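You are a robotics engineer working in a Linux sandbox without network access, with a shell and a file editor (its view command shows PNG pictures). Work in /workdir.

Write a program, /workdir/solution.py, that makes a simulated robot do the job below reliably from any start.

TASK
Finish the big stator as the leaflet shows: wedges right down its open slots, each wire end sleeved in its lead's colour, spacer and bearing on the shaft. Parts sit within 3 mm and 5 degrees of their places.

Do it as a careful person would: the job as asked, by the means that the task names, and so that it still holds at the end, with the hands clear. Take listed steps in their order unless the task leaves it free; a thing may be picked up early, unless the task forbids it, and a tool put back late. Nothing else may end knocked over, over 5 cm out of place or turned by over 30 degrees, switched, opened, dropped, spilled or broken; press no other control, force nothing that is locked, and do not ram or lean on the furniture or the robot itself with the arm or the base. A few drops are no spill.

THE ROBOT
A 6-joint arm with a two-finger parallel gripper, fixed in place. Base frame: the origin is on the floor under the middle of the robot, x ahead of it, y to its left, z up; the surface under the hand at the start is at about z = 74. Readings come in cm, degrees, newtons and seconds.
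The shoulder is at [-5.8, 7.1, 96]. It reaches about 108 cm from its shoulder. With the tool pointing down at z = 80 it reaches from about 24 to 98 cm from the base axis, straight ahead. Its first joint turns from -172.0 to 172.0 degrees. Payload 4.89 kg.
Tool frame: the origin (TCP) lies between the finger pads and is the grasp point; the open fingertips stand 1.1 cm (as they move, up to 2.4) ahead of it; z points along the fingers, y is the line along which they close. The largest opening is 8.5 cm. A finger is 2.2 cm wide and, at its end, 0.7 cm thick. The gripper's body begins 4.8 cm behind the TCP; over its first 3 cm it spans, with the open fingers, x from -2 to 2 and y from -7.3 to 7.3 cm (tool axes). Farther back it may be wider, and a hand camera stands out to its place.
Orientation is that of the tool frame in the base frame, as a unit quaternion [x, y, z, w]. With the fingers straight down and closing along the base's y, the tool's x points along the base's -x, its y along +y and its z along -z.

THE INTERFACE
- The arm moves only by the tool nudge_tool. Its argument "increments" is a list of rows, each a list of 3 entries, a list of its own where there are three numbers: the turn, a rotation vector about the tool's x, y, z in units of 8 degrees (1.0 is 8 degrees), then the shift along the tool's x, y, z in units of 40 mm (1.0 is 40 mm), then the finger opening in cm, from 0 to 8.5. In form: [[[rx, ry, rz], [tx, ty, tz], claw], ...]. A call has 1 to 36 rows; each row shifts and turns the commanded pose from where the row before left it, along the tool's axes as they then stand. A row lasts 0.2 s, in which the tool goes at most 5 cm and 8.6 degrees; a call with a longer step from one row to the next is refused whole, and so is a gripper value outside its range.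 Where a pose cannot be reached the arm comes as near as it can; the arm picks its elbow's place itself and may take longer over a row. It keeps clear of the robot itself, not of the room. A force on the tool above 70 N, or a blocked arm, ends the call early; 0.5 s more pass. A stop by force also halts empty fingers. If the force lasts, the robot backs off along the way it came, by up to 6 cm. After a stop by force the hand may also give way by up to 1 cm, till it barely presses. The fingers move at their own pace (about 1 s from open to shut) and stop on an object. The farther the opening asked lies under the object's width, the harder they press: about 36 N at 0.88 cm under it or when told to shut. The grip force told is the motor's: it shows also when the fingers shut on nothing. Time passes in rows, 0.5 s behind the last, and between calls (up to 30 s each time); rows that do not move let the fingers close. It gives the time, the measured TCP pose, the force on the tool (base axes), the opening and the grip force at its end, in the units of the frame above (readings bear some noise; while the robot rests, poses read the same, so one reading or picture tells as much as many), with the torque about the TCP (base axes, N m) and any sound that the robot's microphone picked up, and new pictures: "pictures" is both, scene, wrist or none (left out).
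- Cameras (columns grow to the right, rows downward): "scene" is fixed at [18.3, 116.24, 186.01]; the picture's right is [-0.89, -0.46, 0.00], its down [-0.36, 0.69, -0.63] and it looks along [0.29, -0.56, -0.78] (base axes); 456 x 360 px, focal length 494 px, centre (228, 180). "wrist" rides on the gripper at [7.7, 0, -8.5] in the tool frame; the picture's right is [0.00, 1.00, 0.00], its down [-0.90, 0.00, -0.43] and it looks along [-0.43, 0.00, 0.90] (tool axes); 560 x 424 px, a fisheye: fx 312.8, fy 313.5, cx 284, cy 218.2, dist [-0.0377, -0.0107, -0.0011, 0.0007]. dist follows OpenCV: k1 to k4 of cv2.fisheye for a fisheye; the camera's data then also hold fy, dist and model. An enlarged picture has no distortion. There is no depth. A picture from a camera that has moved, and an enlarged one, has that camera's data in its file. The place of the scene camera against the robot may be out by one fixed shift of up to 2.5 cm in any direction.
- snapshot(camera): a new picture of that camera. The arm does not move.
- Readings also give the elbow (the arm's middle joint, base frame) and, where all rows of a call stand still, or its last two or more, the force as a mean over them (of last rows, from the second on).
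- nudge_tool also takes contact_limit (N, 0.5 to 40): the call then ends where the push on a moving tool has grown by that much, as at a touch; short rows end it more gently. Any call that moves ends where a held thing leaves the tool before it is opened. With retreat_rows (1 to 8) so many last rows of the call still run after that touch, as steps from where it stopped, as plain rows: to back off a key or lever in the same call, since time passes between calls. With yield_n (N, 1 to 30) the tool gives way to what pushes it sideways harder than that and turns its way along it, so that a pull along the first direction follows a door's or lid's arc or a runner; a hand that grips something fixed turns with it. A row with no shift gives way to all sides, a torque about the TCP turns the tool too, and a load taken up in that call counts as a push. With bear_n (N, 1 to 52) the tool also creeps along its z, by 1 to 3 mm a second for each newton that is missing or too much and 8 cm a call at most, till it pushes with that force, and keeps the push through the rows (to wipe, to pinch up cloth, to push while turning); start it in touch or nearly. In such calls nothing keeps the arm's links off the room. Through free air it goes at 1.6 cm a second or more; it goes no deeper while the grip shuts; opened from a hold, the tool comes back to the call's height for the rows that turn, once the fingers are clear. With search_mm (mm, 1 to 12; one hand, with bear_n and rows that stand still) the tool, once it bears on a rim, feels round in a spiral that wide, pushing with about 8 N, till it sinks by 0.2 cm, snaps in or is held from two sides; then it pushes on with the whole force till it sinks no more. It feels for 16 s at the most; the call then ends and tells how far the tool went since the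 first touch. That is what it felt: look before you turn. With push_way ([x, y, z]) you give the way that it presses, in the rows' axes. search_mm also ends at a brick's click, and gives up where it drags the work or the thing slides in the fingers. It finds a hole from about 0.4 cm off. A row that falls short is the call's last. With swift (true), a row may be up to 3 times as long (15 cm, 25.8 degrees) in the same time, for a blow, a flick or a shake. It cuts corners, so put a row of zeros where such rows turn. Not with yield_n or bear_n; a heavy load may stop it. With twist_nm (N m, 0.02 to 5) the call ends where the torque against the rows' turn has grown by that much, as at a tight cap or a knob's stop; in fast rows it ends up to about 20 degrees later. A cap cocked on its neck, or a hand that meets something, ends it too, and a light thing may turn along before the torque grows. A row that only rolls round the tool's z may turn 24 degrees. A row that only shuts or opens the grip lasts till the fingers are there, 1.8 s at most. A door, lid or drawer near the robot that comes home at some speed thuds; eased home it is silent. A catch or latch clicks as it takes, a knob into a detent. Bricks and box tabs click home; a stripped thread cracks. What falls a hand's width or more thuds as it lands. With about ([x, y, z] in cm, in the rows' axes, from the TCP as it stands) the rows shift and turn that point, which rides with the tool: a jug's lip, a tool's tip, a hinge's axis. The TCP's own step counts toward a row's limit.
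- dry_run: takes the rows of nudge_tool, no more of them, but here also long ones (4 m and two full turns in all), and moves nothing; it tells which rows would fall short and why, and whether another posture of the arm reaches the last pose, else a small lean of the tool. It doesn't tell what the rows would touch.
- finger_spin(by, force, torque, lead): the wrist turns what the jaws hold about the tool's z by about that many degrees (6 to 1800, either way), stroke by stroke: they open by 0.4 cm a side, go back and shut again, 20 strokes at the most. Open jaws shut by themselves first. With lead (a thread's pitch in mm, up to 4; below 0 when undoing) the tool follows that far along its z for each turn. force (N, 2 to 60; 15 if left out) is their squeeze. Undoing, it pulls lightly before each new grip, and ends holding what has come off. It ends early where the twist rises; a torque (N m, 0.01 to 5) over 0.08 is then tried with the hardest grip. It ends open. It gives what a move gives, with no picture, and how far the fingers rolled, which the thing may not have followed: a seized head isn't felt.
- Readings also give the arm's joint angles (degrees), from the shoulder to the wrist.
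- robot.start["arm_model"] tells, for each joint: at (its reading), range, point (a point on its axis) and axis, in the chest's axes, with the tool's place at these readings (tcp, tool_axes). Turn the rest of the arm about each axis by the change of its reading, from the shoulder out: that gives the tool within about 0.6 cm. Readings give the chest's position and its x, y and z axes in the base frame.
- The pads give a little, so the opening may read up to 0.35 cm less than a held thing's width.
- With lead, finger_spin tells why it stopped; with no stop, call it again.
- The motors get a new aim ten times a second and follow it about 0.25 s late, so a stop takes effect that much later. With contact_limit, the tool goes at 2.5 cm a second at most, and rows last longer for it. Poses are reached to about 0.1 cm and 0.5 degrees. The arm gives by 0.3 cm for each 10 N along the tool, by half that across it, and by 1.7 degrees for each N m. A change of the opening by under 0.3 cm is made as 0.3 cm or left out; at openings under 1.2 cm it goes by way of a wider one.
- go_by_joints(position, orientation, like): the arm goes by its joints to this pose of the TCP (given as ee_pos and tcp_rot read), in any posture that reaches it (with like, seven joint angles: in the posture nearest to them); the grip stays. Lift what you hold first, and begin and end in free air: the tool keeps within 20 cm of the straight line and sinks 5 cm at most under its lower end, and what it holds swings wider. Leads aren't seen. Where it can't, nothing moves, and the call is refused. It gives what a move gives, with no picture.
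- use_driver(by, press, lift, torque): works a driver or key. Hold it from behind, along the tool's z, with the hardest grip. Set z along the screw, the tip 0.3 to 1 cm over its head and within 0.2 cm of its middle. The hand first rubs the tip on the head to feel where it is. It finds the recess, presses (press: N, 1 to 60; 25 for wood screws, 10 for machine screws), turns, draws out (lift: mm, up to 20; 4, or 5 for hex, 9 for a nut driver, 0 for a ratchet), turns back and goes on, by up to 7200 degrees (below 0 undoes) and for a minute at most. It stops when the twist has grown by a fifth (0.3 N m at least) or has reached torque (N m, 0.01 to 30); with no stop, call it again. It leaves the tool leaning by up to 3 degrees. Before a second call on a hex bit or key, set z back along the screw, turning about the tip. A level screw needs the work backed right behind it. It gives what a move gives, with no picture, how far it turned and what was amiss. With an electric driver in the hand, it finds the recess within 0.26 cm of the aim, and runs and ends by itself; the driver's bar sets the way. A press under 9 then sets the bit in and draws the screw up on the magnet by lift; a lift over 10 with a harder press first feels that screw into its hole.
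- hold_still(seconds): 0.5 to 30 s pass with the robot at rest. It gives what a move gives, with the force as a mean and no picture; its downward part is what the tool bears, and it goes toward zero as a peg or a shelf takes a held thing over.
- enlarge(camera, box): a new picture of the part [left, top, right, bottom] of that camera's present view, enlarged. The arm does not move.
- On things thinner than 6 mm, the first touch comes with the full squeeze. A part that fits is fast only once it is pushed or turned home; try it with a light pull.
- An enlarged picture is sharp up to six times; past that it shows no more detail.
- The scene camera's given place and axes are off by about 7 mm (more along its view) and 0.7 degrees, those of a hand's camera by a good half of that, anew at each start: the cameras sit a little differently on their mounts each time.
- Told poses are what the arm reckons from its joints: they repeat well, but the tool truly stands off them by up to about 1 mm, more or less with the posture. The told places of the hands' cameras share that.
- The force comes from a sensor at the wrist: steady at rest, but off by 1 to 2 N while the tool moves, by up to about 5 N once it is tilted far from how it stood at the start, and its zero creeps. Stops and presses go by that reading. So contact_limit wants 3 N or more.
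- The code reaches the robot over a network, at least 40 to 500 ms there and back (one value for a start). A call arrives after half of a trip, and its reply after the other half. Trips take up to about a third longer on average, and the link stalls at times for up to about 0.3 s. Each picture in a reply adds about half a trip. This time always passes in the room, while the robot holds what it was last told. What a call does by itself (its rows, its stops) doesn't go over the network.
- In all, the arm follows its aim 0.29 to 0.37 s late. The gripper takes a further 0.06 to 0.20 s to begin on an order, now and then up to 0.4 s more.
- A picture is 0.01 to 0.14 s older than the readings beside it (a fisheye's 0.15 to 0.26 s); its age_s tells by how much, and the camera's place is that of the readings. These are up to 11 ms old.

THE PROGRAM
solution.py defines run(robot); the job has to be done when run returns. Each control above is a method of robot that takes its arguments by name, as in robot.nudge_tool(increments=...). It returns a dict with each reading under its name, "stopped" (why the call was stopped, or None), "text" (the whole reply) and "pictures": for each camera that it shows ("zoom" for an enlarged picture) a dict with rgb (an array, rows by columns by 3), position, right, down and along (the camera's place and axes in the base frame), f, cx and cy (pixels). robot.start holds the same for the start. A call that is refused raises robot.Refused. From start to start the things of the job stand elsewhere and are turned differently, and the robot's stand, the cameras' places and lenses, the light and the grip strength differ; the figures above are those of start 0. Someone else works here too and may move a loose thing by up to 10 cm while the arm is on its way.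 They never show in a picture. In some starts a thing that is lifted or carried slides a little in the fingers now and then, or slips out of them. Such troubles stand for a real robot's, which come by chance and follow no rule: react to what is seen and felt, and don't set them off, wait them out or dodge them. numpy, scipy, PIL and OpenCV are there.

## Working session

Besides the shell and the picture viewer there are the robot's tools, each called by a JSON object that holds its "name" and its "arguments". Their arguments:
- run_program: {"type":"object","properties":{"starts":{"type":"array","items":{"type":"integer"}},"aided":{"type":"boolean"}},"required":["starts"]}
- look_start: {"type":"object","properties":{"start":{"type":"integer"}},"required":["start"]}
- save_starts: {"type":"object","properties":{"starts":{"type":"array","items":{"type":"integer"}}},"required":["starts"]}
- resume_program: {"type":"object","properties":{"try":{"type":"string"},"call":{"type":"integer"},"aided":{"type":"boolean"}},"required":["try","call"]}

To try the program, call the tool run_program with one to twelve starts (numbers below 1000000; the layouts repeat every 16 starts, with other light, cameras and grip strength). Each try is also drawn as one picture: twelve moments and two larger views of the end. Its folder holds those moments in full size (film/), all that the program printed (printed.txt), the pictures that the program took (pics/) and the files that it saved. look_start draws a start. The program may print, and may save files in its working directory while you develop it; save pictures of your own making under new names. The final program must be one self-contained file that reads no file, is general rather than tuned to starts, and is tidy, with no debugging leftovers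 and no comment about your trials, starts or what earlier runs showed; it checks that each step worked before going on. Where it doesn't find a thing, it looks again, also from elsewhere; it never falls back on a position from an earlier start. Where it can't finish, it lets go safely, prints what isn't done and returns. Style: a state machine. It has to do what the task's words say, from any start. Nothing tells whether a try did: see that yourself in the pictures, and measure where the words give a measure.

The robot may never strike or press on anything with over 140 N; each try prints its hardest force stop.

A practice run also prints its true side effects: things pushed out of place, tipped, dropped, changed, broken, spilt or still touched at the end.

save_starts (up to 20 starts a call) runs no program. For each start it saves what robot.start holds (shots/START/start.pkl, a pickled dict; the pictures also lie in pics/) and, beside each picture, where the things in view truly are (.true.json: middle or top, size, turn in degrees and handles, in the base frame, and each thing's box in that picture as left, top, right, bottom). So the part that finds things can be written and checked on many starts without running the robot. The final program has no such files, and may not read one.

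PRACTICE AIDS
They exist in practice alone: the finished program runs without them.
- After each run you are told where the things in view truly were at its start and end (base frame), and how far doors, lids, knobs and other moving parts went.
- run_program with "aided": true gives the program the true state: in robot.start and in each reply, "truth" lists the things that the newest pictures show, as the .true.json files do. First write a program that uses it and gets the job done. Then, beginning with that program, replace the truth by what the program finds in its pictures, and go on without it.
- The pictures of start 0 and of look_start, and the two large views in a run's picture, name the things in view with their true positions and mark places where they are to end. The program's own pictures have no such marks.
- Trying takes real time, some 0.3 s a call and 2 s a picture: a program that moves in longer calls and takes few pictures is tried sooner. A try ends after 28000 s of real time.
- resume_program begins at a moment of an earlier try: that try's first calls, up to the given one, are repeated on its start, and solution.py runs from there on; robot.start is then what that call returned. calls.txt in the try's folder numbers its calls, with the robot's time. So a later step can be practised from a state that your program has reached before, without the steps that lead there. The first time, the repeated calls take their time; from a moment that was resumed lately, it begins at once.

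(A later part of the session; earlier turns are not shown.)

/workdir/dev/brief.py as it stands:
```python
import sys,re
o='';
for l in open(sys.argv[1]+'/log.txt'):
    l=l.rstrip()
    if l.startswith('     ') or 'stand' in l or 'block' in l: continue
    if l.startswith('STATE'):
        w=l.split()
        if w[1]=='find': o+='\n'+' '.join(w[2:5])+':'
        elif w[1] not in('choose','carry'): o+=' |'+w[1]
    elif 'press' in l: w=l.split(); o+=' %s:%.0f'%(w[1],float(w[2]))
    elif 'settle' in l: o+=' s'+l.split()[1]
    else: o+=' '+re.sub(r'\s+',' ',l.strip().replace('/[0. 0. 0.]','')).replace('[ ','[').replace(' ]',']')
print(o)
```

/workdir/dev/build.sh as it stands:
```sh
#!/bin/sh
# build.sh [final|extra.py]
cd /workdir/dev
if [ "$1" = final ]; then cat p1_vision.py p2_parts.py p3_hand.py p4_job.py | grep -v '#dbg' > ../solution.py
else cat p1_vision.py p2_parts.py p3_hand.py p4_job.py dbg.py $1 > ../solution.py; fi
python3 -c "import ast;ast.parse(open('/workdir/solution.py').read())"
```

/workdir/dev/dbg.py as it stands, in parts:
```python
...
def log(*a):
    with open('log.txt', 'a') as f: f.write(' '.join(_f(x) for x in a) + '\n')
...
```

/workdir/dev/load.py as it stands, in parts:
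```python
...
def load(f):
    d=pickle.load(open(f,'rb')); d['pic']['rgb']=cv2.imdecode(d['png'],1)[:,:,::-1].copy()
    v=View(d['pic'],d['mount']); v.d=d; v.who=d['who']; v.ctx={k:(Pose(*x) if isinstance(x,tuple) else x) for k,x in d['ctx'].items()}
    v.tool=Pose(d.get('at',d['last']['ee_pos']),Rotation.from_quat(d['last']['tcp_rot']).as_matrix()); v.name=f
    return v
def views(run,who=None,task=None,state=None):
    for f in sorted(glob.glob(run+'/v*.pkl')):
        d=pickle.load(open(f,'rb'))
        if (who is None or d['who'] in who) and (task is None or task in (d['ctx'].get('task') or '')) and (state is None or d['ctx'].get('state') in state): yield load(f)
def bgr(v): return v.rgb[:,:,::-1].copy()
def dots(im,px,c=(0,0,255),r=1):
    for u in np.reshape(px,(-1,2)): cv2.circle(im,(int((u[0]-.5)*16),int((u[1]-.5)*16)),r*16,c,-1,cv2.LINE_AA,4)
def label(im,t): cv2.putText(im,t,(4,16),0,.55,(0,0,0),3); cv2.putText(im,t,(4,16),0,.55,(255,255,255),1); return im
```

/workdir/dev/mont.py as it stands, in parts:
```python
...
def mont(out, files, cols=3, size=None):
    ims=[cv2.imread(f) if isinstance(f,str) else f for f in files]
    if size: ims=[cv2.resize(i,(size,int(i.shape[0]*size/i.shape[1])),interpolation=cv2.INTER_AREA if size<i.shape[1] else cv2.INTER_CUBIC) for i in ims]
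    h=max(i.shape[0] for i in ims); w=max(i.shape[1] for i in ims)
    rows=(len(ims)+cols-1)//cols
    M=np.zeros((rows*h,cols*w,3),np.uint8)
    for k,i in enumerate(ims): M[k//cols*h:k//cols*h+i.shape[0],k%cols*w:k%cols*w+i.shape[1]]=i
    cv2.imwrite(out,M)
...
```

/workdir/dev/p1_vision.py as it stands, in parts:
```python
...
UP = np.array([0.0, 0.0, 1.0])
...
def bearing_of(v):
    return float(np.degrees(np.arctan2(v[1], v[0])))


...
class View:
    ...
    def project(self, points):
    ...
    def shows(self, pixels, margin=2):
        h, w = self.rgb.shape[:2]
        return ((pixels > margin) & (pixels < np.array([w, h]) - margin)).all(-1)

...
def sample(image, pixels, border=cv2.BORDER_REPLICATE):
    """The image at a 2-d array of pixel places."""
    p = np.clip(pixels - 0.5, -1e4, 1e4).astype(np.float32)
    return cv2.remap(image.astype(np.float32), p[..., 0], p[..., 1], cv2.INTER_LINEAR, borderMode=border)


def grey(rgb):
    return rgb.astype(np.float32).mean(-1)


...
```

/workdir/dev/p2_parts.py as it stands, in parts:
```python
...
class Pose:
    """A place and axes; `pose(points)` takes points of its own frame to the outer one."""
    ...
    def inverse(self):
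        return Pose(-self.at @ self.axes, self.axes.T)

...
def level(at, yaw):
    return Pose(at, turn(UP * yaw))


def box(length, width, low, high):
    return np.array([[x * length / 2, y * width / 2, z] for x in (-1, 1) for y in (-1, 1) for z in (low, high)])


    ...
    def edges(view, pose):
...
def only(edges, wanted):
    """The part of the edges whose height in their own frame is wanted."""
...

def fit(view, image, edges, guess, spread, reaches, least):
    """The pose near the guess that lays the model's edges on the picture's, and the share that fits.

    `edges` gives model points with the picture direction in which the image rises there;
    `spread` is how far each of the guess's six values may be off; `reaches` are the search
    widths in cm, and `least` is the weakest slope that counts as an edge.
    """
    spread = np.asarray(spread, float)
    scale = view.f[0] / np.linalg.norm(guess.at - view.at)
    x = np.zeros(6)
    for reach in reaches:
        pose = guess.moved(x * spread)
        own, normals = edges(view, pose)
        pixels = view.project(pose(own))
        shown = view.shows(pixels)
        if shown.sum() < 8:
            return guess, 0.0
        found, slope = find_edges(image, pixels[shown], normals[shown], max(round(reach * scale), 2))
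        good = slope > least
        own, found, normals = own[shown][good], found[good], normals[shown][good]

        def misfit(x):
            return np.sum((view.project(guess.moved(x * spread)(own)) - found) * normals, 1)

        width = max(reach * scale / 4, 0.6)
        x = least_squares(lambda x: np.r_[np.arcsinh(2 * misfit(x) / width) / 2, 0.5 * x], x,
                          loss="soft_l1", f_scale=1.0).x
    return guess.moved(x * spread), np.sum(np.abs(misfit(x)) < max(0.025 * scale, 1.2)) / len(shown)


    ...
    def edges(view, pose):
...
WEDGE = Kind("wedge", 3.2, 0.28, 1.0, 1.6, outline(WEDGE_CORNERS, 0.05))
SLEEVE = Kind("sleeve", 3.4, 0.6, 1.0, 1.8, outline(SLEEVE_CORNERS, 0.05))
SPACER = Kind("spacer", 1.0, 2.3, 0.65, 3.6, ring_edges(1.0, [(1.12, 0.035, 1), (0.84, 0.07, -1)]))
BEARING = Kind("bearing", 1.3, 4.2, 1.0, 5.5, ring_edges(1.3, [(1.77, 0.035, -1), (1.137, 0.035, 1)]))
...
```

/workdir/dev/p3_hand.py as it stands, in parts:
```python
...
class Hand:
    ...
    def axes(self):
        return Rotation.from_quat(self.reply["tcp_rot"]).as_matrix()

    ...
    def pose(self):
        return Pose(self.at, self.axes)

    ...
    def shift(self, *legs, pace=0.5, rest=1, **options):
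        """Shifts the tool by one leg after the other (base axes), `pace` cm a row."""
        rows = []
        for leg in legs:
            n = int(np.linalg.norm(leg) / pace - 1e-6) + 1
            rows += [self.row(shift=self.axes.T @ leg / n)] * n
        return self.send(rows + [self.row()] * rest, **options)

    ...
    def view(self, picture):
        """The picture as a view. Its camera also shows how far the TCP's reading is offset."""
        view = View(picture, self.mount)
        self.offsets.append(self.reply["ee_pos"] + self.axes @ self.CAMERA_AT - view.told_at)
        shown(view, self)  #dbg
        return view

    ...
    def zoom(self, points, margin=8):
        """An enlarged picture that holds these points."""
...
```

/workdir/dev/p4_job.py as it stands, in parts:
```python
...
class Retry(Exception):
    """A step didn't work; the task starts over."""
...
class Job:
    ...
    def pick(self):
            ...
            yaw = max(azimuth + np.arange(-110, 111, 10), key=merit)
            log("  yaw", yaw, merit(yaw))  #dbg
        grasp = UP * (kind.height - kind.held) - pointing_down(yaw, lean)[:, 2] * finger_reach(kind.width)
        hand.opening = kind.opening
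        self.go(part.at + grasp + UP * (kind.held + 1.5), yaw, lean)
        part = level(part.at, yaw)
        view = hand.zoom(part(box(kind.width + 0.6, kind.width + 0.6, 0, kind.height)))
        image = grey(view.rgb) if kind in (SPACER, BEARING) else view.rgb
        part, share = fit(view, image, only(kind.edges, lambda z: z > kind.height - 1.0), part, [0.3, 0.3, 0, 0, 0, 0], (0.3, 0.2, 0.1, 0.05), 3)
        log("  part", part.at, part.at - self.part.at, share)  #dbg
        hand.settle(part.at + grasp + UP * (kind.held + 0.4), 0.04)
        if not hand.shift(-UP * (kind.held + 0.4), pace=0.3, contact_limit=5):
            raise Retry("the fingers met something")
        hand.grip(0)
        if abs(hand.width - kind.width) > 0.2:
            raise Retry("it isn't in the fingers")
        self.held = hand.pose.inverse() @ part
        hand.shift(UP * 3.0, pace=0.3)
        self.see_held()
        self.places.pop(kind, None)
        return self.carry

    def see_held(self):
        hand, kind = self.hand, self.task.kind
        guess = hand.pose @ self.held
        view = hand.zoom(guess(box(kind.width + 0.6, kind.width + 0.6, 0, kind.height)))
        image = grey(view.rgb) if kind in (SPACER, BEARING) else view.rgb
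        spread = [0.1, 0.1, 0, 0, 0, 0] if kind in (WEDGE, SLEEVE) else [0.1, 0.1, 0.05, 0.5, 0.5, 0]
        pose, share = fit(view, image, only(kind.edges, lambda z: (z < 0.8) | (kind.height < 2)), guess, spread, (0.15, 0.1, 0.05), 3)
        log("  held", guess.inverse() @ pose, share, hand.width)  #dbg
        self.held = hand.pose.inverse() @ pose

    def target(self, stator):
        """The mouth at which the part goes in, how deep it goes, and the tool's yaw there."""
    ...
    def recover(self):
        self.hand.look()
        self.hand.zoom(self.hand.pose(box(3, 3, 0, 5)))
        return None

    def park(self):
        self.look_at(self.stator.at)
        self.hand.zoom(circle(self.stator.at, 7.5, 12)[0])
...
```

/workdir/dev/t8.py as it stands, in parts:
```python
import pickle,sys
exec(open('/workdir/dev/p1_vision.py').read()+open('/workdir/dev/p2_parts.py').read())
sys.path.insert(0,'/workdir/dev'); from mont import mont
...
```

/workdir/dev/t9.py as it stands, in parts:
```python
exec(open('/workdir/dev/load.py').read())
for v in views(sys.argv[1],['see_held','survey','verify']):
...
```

View /workdir/m.png

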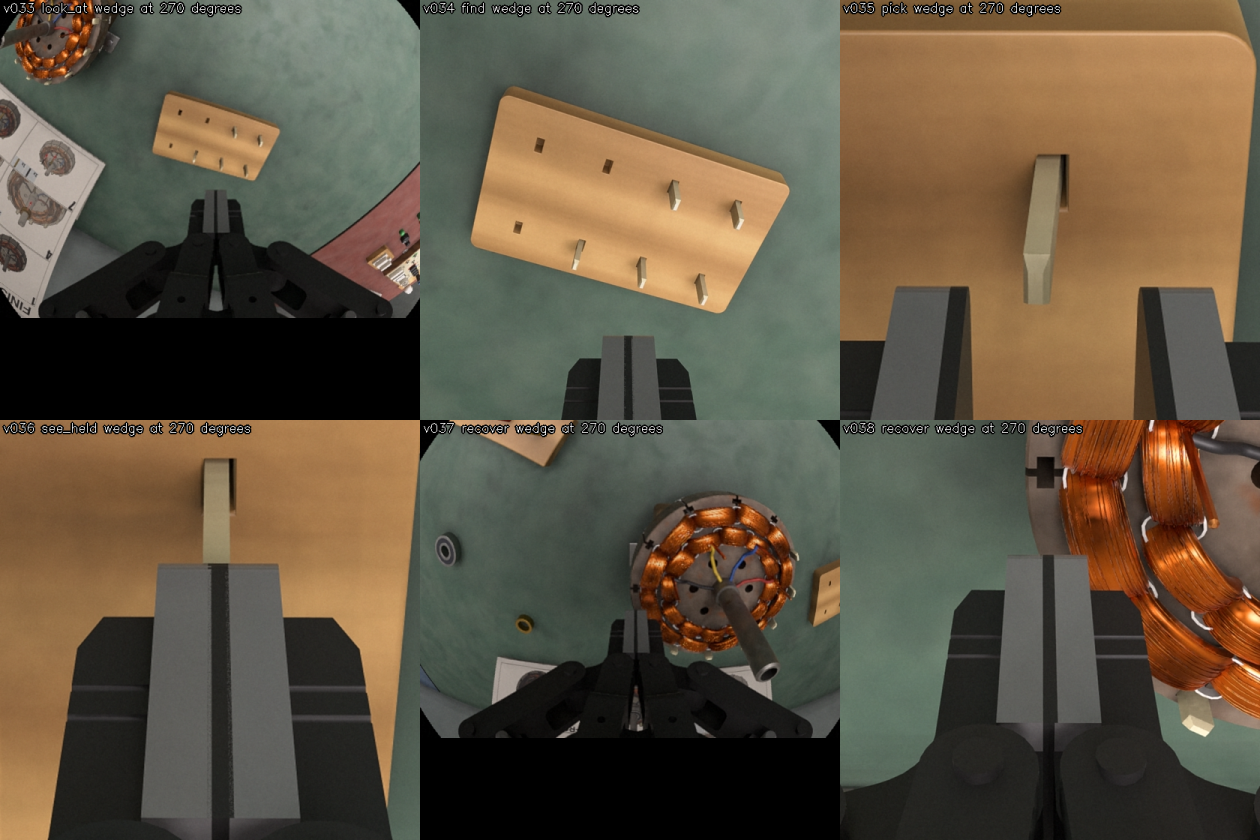

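```bash
cd /workdir && cat > dev/t10.py <<'E'
exec(open('/workdir/dev/load.py').read())
ims=[]
for n in (9,17,25,10,18,26):
    v=load('runs/019_start16/v%03d.pkl'%n); im=bgr(v)
    if v.who=='pick':
        p=v.ctx['part']; yaw=bearing_of(np.cross(v.tool.axes[:,1],UP)); g=level(p.at,yaw)
        e=only(WEDGE.edges,lambda z:z>2.2)
        q,sh=fit(v,v.rgb,e,g,[.3,.3,0,0,0,0],(.3,.2,.1,.05),3)
        dots(im,v.project(g(WEDGE.edges(v,g)[0])),(255,0,0)); dots(im,v.project(q(e(v,q)[0])))
    ims.append(label(im,v.name[-8:]))
mont('/workdir/m.png',ims,3,460)
E
python3 dev/t10.py; grep -n "pick wedge at 90" -A12 runs/019_start16/log.txt
```

```text
151:STATE pick wedge at 90 degrees
152-     . 119 [58.38 61.81 81.45] y-3.3 l0.0 F [0.  0.6 0.6] w 1.61  
153-     # v017 pick
154-  part [58.43 61.6  74.45] [ 0.03 -0.23  0.  ] 0.39
155-     . 122 [58.43 61.62 80.46] y-3.3 l0.0 F [0.2 0.1 0.4] w 1.61  
156-  settle 1 [-0.01 -0.03 -0.05]
157-     . 124 [58.44 61.64 79.12] y-3.3 l0.0 F [0.5 0.  0.7] w 1.61 {'contact_limit': 5} 
158-     . 126 [58.44 61.64 79.12] y-3.3 l0.0 F [0.5 0.  0.3] w 0.29  
159-     . 129 [58.39 61.61 82.07] y-3.3 l0.0 F [ 0.5 -0.3  0.1] w 0.29  
160-     # v018 see_held
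161-  held [-0.06  0.    0.  ]/[0. 0. 0.] 0.82 0.29
162-STATE carry wedge at 90 degrees
163-     . 132 [64.51 53.08 87.1 ] y-0.2 l0.0 F [0.3 0.4 0.4] w 0.29  
```

View /workdir/m.png

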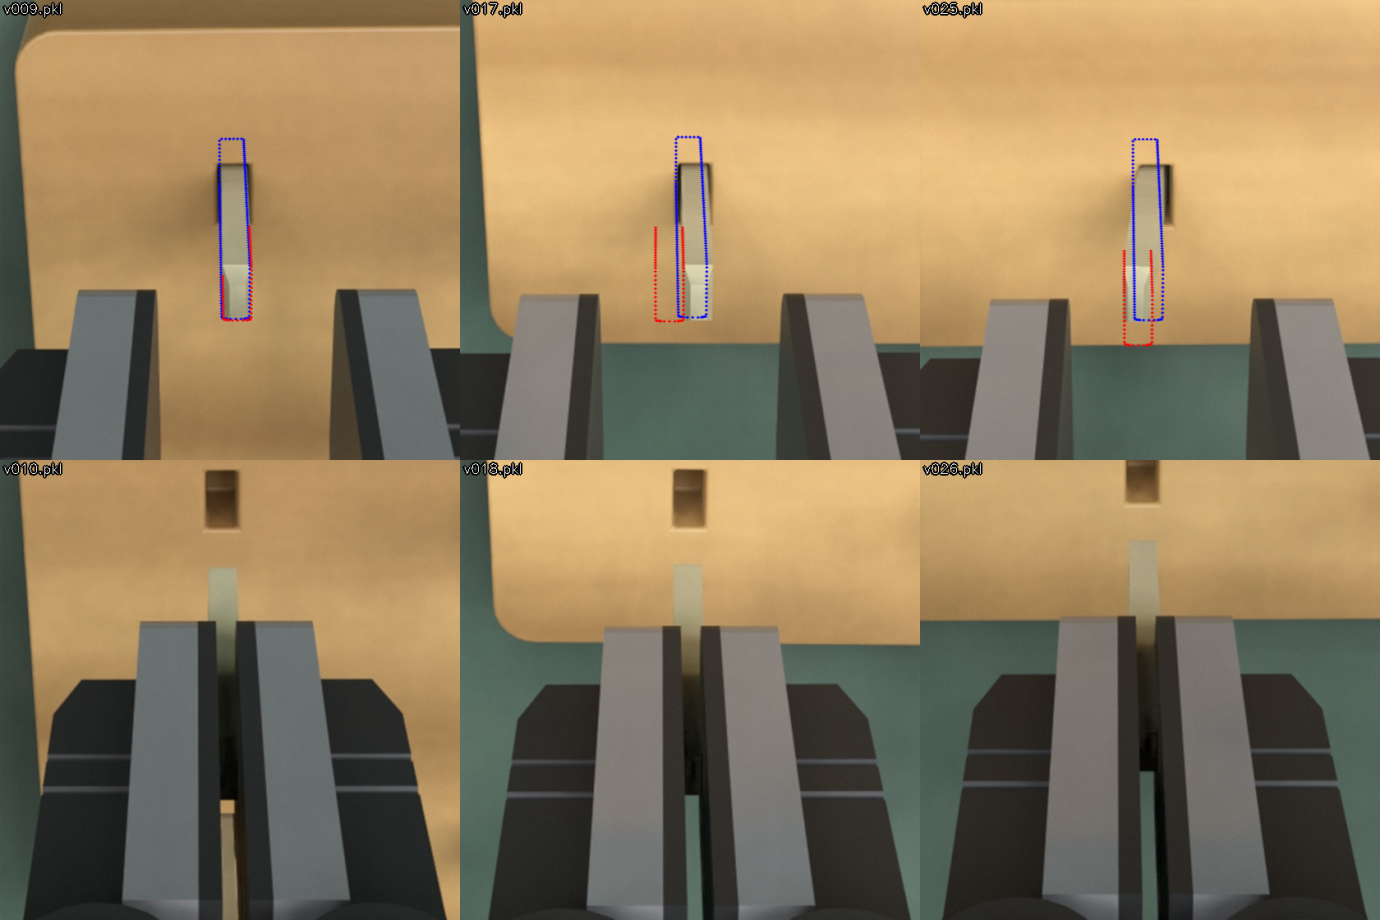

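```bash
cd /workdir && python3 - <<'E'
s=open('dev/p2_parts.py').read()
s=s.replace('''def fit(view, image, edges, guess, spread, reaches, least):''','''def edge_scores(view, image, edges, pose, shifts):
    """How much of the model lies on edges of the picture, for each shift (own axes) of the pose."""
    own, normals = edges(view, pose)
    pixels = view.project(pose(own + shifts[:, None]))
    smooth = cv2.GaussianBlur(image.astype(np.float32), None, 1.2)
    slopes = [sample(cv2.Sobel(smooth, cv2.CV_32F, 1 - i, i) / 8, pixels).reshape(*pixels.shape[:2], -1)
              for i in (0, 1)]
    rise, across = (slopes[0] * a[:, None] + slopes[1] * b[:, None] for a, b in (normals.T, normals.T[::-1] * [[1], [-1]]))
    rise = np.linalg.norm(rise, axis=-1) if image.ndim == 3 else rise[..., 0]
    rise = np.maximum(rise - np.linalg.norm(across, axis=-1), 0)
    return (rise / (rise + 2.5) * view.shows(pixels)).mean(1)


def seek(view, image, edges, guess, span):
    """The guess shifted by up to `span` along its x and y to where its edges fit best, and the score."""
    steps = np.linspace(-span, span, 2 * round(span / 0.02) + 1)
    shifts = np.stack(np.meshgrid(steps, steps, [0.0]), -1).reshape(-1, 3)
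    scores = edge_scores(view, image, edges, guess, shifts)
    best = np.argmax(scores * (1 - 0.15 * np.sum(shifts ** 2, 1) / span ** 2))
    return Pose(guess(shifts[best]), guess.axes), scores[best]


def fit(view, image, edges, guess, spread, reaches, least):''')
open('dev/p2_parts.py','w').write(s)
E
cat > dev/t10.py <<'E'
exec(open('/workdir/dev/load.py').read())
ims=[]
for run in sorted(glob.glob('runs/019*'))+['runs/018_start0']:
  out=''
  for v in views(run,['pick'],sys.argv[1]):
    K={'wedge':WEDGE,'sleeve':SLEEVE}[sys.argv[1]]
    im=bgr(v)
    p=v.ctx['part']; yaw=bearing_of(np.cross(v.tool.axes[:,1],UP)); g=level(p.at,yaw)
    e=only(K.edges,lambda z:z>K.height-1.5)
    t=time.time()
    q,sc=seek(v,v.rgb,e,g,.3)
    q,sh=fit(v,v.rgb,e,q,[.1,.1,0,0,0,0],(.06,.04),3)
    d=g.inverse()(q.at)
    out+=' [%.2f %.2f] %.2f %.2f;'%(d[0],d[1],sc,sh)
    if np.abs(d).max()>.1 or sh<.6:
        dots(im,v.project(g(K.edges(v,g)[0])),(255,0,0)); dots(im,v.project(q(e(v,q)[0])))
        ims.append(label(im[80:480,130:430].copy(),v.name[-12:]))
  print(run,out,time.time()-t)
mont('/workdir/m.png',ims[:10],5,None)
E
python3 dev/t10.py sleeve; cp m.png m2.png;  python3 dev/t10.py wedge
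```

```text
runs/019_start16  [0.02 0.02] 0.81 0.96; [0.04 0.06] 0.76 0.95; [0.02 -0.07] 0.48 0.40; 0.05202984809875488
runs/019_start17  [0.05 0.09] 0.75 0.97; [0.07 0.07] 0.72 0.94; [0.01 0.10] 0.75 0.99; [0.07 0.07] 0.77 0.97; [0.02 0.05] 0.78 0.94; [0.05 0.08] 0.71 0.97; [0.04 0.11] 0.69 0.95; [0.06 0.06] 0.79 0.97; 0.03413677215576172
runs/019_start18  [0.08 0.03] 0.80 0.96; [0.08 0.05] 0.77 0.92; [0.10 0.08] 0.69 0.86; [0.05 -0.08] 0.52 0.67; 0.0444338321685791
runs/019_start19  [0.13 0.09] 0.73 0.98; [0.13 0.09] 0.78 0.98; [0.13 0.04] 0.78 0.97; [0.08 0.11] 0.72 0.98; [0.08 0.06] 0.82 0.97; [0.06 0.06] 0.71 0.94; [0.09 0.07] 0.72 0.98; [0.11 0.08] 0.80 0.97; 0.04474353790283203
runs/019_start20  [0.05 0.06] 0.73 1.00; [0.08 0.04] 0.73 0.87; [0.07 0.09] 0.75 1.00; [0.06 0.05] 0.74 0.87; [0.06 0.05] 0.72 0.97; [0.07 0.06] 0.72 0.84; [0.07 0.05] 0.70 0.90; [0.05 0.05] 0.71 0.97; 0.04099130630493164
runs/019_start21  [0.08 0.12] 0.80 0.99; [0.08 0.08] 0.77 0.99; [0.04 0.08] 0.82 0.99; [0.06 0.06] 0.78 0.98; [-0.08 0.08] 0.80 0.94; [0.06 0.08] 0.81 0.99; [0.07 0.08] 0.78 0.94; [0.04 0.08] 0.78 0.96; 0.04180765151977539
runs/018_start0  0.05051136016845703Traceback (most recent call last):
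  File "/workdir/dev/t10.py", line 18, in <module>
    print(run,out,time.time()-t)
                              ^
NameError: name 't' is not defined
```

View /workdir/m.png

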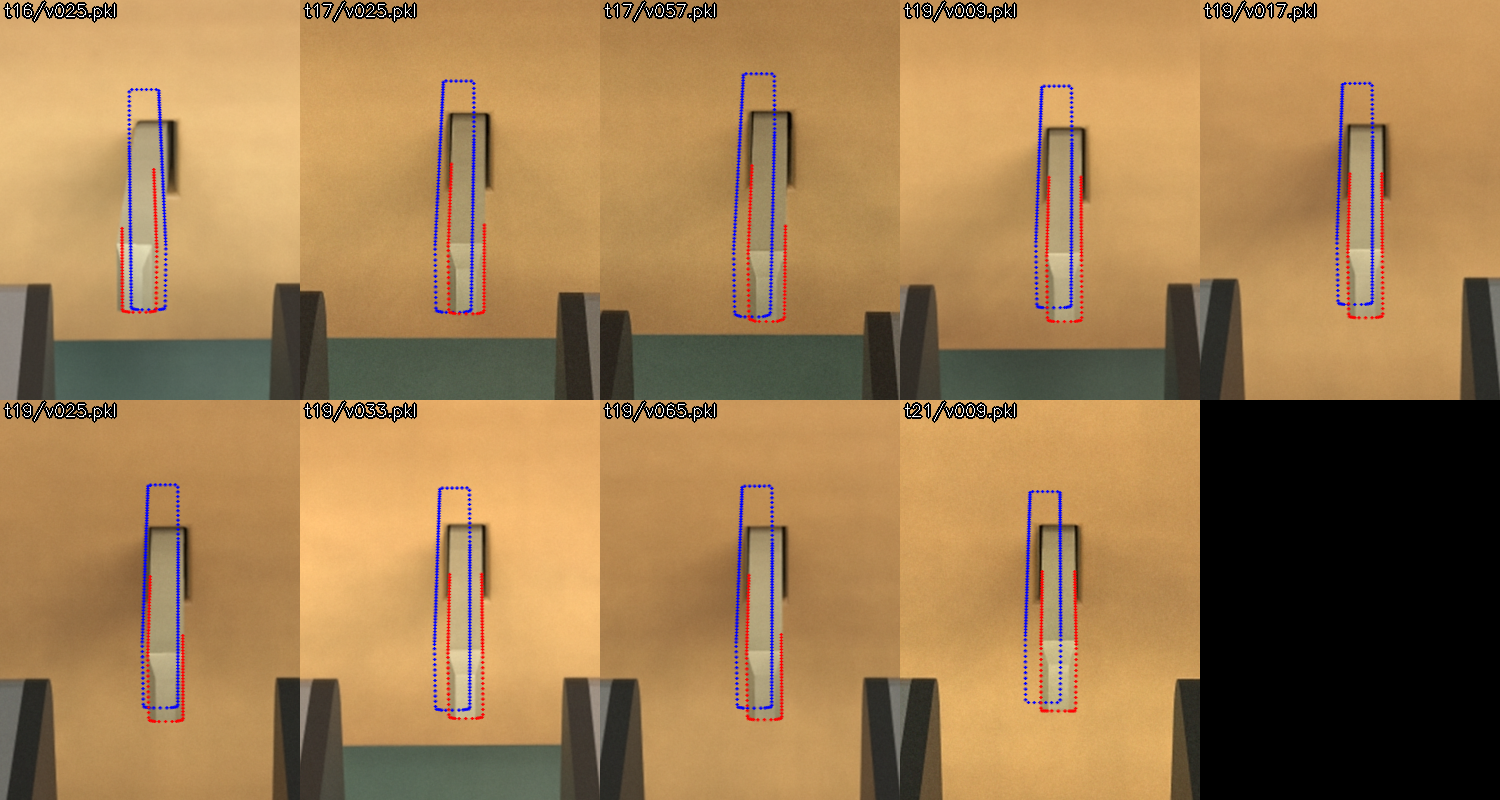

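```bash
cd /workdir && cat > dev/t11.py <<'E'
exec(open('/workdir/dev/load.py').read())
ims=[]
for run in ('runs/019_start16','runs/019_start18'):
  for v in list(views(run,['find']))[:4]:
    ims.append(label(cv2.resize(bgr(v)[60:480,40:520],None,fx=1,fy=1),v.name[-12:]))
mont('/workdir/m.png',ims,3,None)
E
python3 dev/t11.py; python3 dev/brief.py runs/019_start18 | cut -c1-330
```

```text
 |survey calibrated [69.54 31.5 80.49 -0.06] [-0.1 0.04 -0.37 0.22 -0.33 -0.11 0.37] [0.17 0.18 0.14 0.17] 0.07 find spacer 1.00 [78.06 11.34 74.99] find bearing 0.57 [67.62 1.98 75.29]
wedge at 60: |pick part [71.65 50.97 74.59] [0.07 0.05 0.] 0.91 s4 held [-0.06 -0.03 0.] 0.68 0.29 |insert stator [-0.01 -0.02 0.] 0.83 110 held [0.04 0.01 0.] 0.68 0.29 s5 0.10:3 0.04:3 0.04:3 -0.04:3 0.13:5 -0.03:5 inserted -0.03 |seat s1 1.41:-0 1.38:5 1.09:5 0.83:6 0.58:6 0.22:5 0.06:6 0.01:8 seated 0.01 0.01 12.20 |verify
wedge at 90: |pick part [70.39 54.35 74.59] [0.06 0.08 0.] 0.88 s1 held [-0.04 -0.01 0.] 0.71 0.29 |insert stator [-0. 0.01 0.] 0.95 115 held [0.02 -0. 0.] 1.00 0.29 s1 0.06:2 -0.07:3 0.11:4 0.02:4 inserted 0.02 |seat s1 1.40:0 1.33:4 1.11:4 0.75:4 0.47:5 0.18:5 0.00:6 seated 0.00 -0.01 10.40 |verify
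wedge at 120: |pick part [76.44 52.46 74.59] [0.2 -0.15 0.] 0.59 s4 held [-0.07 0.03 0.] 0.84 0.29 |insert stator [0.01 -0. 0.] 0.87 107 held [-0.07 0.01 0.] 0.86 0.29 s1 0.46:-0 0.46:6 0.40:9 0.10:4 -0.01:4 0.03:6 inserted 0.03 |seat s1 1.40:1 1.37:6 1.32:13 1.29:17 1.26:22 0.46:12 0.01:10 seated 0.01 -0.01 14.10 |verify
wedge at 270: |pick part [68.02 60.82 74.59] [0.08 -0.07 0.] 0.75 s5 held [-0.07 0.07 0.] 0.78 0.00 RETRY it slipped out |recover
```

View /workdir/m.png

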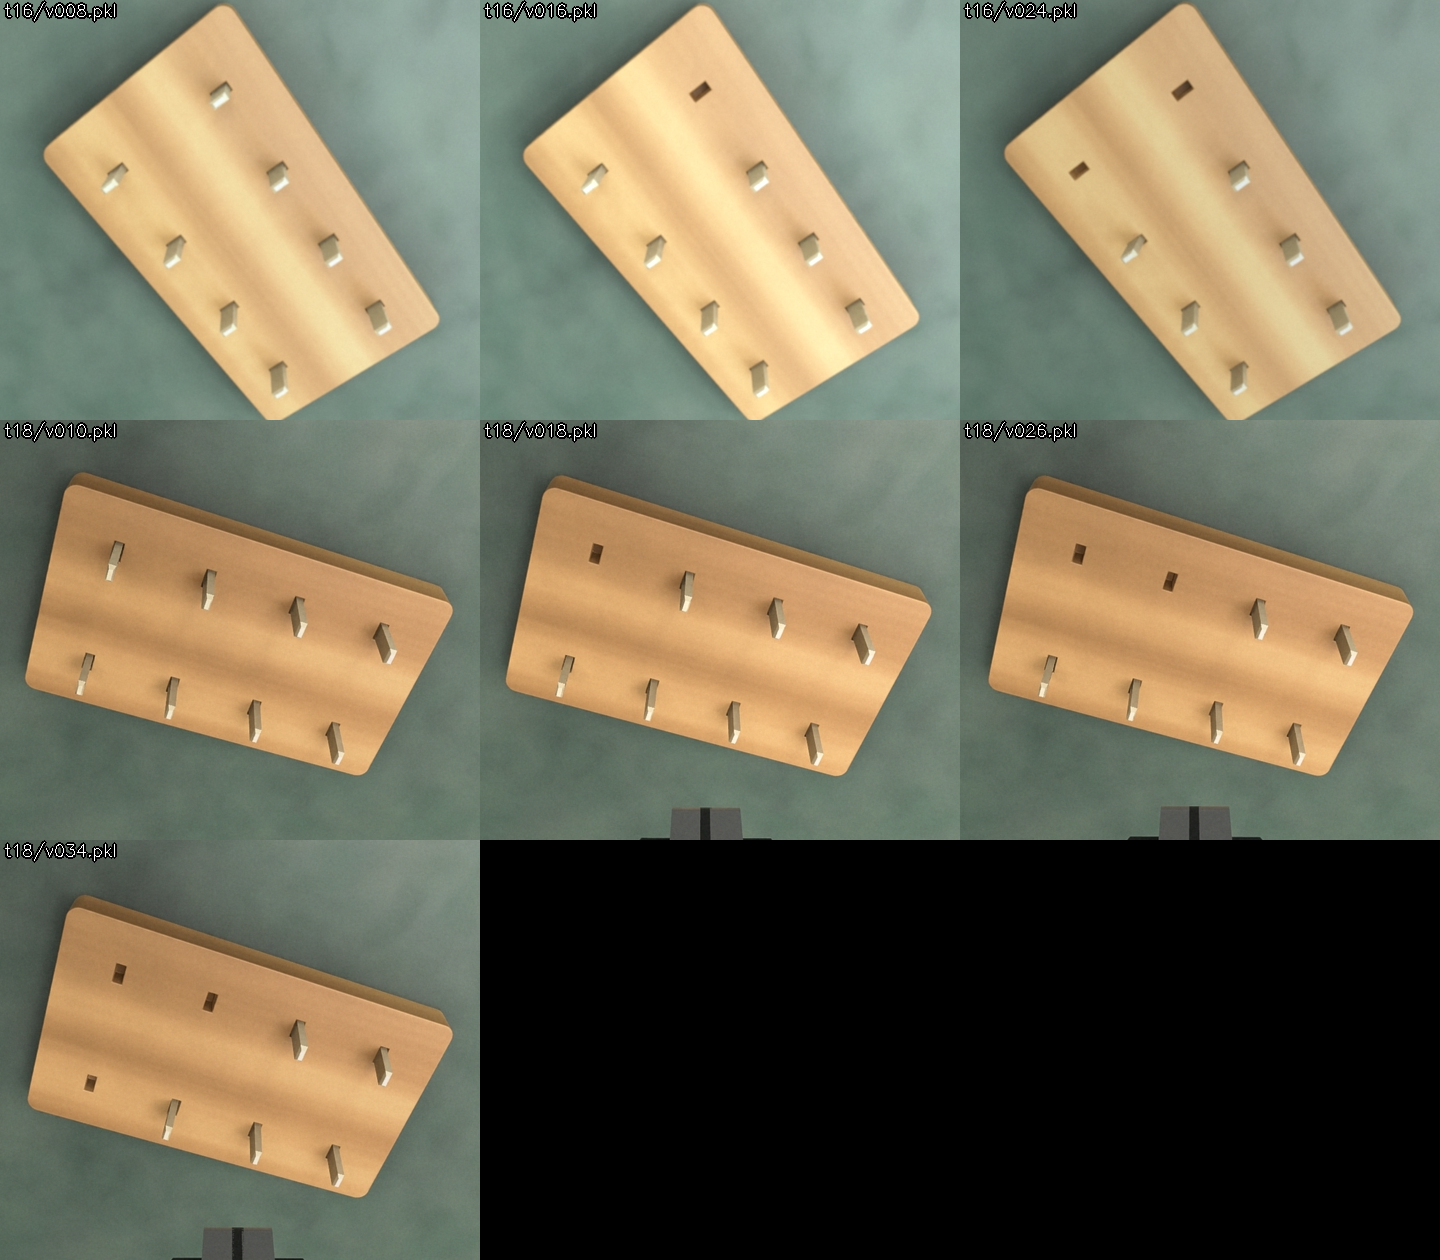

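```bash
cd /workdir && cat shots/0/*wrist*.true.json 2>/dev/null | head -c 900; ls shots/0 pics | head -20; find shots/0 pics -name "*.true.json" | head -3
```

```text
pics:

shots/0:
pics
start.pkl
shots/0/pics/000_wrist.true.json
shots/0/pics/000_scene.true.json
```

```bash
cd /workdir && python3 -c "
import json;d=json.load(open('shots/0/pics/000_scene.true.json'));print(type(d));
x=d if isinstance(d,list) else d
print(json.dumps(x)[:1500])"
```

```text
<class 'dict'>
{"time_s": 0.0, "things": [{"name": "red sleeve", "centre": [60.9, 31.6, 77.3], "size": [0.6, 0.6, 3.4], "yaw": -90.0, "tilt": 0, "foot_top_z": [75.6, 79.0]}, {"name": "yellow sleeve", "centre": [60.9, 35.4, 77.3], "size": [0.6, 0.6, 3.4], "yaw": -90.0, "tilt": 0, "foot_top_z": [75.6, 79.0]}, {"name": "brass spacer", "centre": [77.8, 39.5, 74.5], "size": [2.3, 2.3, 1.0], "yaw": 85.0, "tilt": 0, "foot_top_z": [74.0, 75.0], "box": [169, 160, 177, 168]}, {"name": "sealed bearing", "centre": [69.8, 28.7, 74.6], "size": [4.2, 4.2, 1.3], "yaw": 85.0, "tilt": 0, "foot_top_z": [74.0, 75.3], "box": [208, 142, 222, 155]}]}
```

```bash
cd /workdir && cat >> dev/dbg.py <<'E'
_TRUTH = [None]
class _Proxy:
    def __init__(s, r): s._r = r; s.start = r.start; s.Refused = r.Refused
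    def __getattr__(s, k):
        f = getattr(s._r, k)
        def g(**a):
            o = f(**a)
            if k in ('snapshot', 'enlarge'): _TRUTH[0] = o.get('truth')
            return o
        return g
def truth_near(h, pose, name):
    T = _TRUTH[0]
    if not T: return
    if isinstance(T, dict): T = T.get('things', sum([v for v in T.values() if isinstance(v, list)], []))
    T = [t for t in T if name in t['name'] and 'block' not in t['name']]
    if not T: return log('  truth none')
    t = min(T, key=lambda t: np.linalg.norm(np.array(t['centre']) - pose.at))
    log('  truth', pose.inverse()(np.array(t['centre'])), 'tilt', t.get('tilt'), 'yaw', t.get('yaw'))
_run = run
def run(robot): _run(_Proxy(robot))
E
python3 - <<'E'
s=open('/workdir/dev/p4_job.py').read()
s=s.replace('''        part, share = fit(view, image, only(kind.edges, lambda z: z > kind.height - 1.0), part, [0.3, 0.3, 0, 0, 0, 0], (0.3, 0.2, 0.1, 0.05), 3)
        log("  part", part.at, part.at - self.part.at, share)  #dbg
''','''        top = only(kind.edges, lambda z: z > kind.height - 1.5)
        part, score = seek(view, image, top, part, 0.3)
        part, share = fit(view, image, top, part, [0.1, 0.1, 0, 0, 0, 0], (0.06, 0.04), 3)
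        log("  part", part.at, part.at - self.part.at, score, share)  #dbg
        if share < 0.3:
            raise Retry("it isn't where it was")
''')
s=s.replace('''        self.held = hand.pose.inverse() @ pose

''','''        truth_near(hand, guess @ Pose(UP * kind.height / 2), kind.name)  #dbg
        self.held = hand.pose.inverse() @ pose

''')
s=s.replace('''        hand.shift(UP * 3.0, pace=0.3)
''','''        hand.shift(UP * 3.0, pace=0.3)
        if abs(hand.width - kind.width) > 0.2:
            raise Retry("it slipped out")
''')
s=s.replace('''        self.hand.zoom(self.hand.pose(box(3, 3, 0, 5)))
        return None
''','''        self.hand.zoom(self.hand.pose(box(3, 3, 0, 5)))
        if abs(self.hand.width - self.task.kind.width) < 0.2:
            return None
        return self.choose
''')
s=s.replace('''        view = hand.zoom(guess(box(kind.width + 0.6, kind.width + 0.6, 0, kind.height)))
        image = grey(view.rgb) if kind in (SPACER, BEARING) else view.rgb
        spread''','''        view = hand.zoom(guess(box(kind.width + 0.6, kind.width + 0.6, 0, kind.height)))
        image = grey(view.rgb) if kind in (SPACER, BEARING) else view.rgb
        spread''')
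open('/workdir/dev/p4_job.py','w').write(s)
E
sh dev/build.sh
```

```text
(no output)
```

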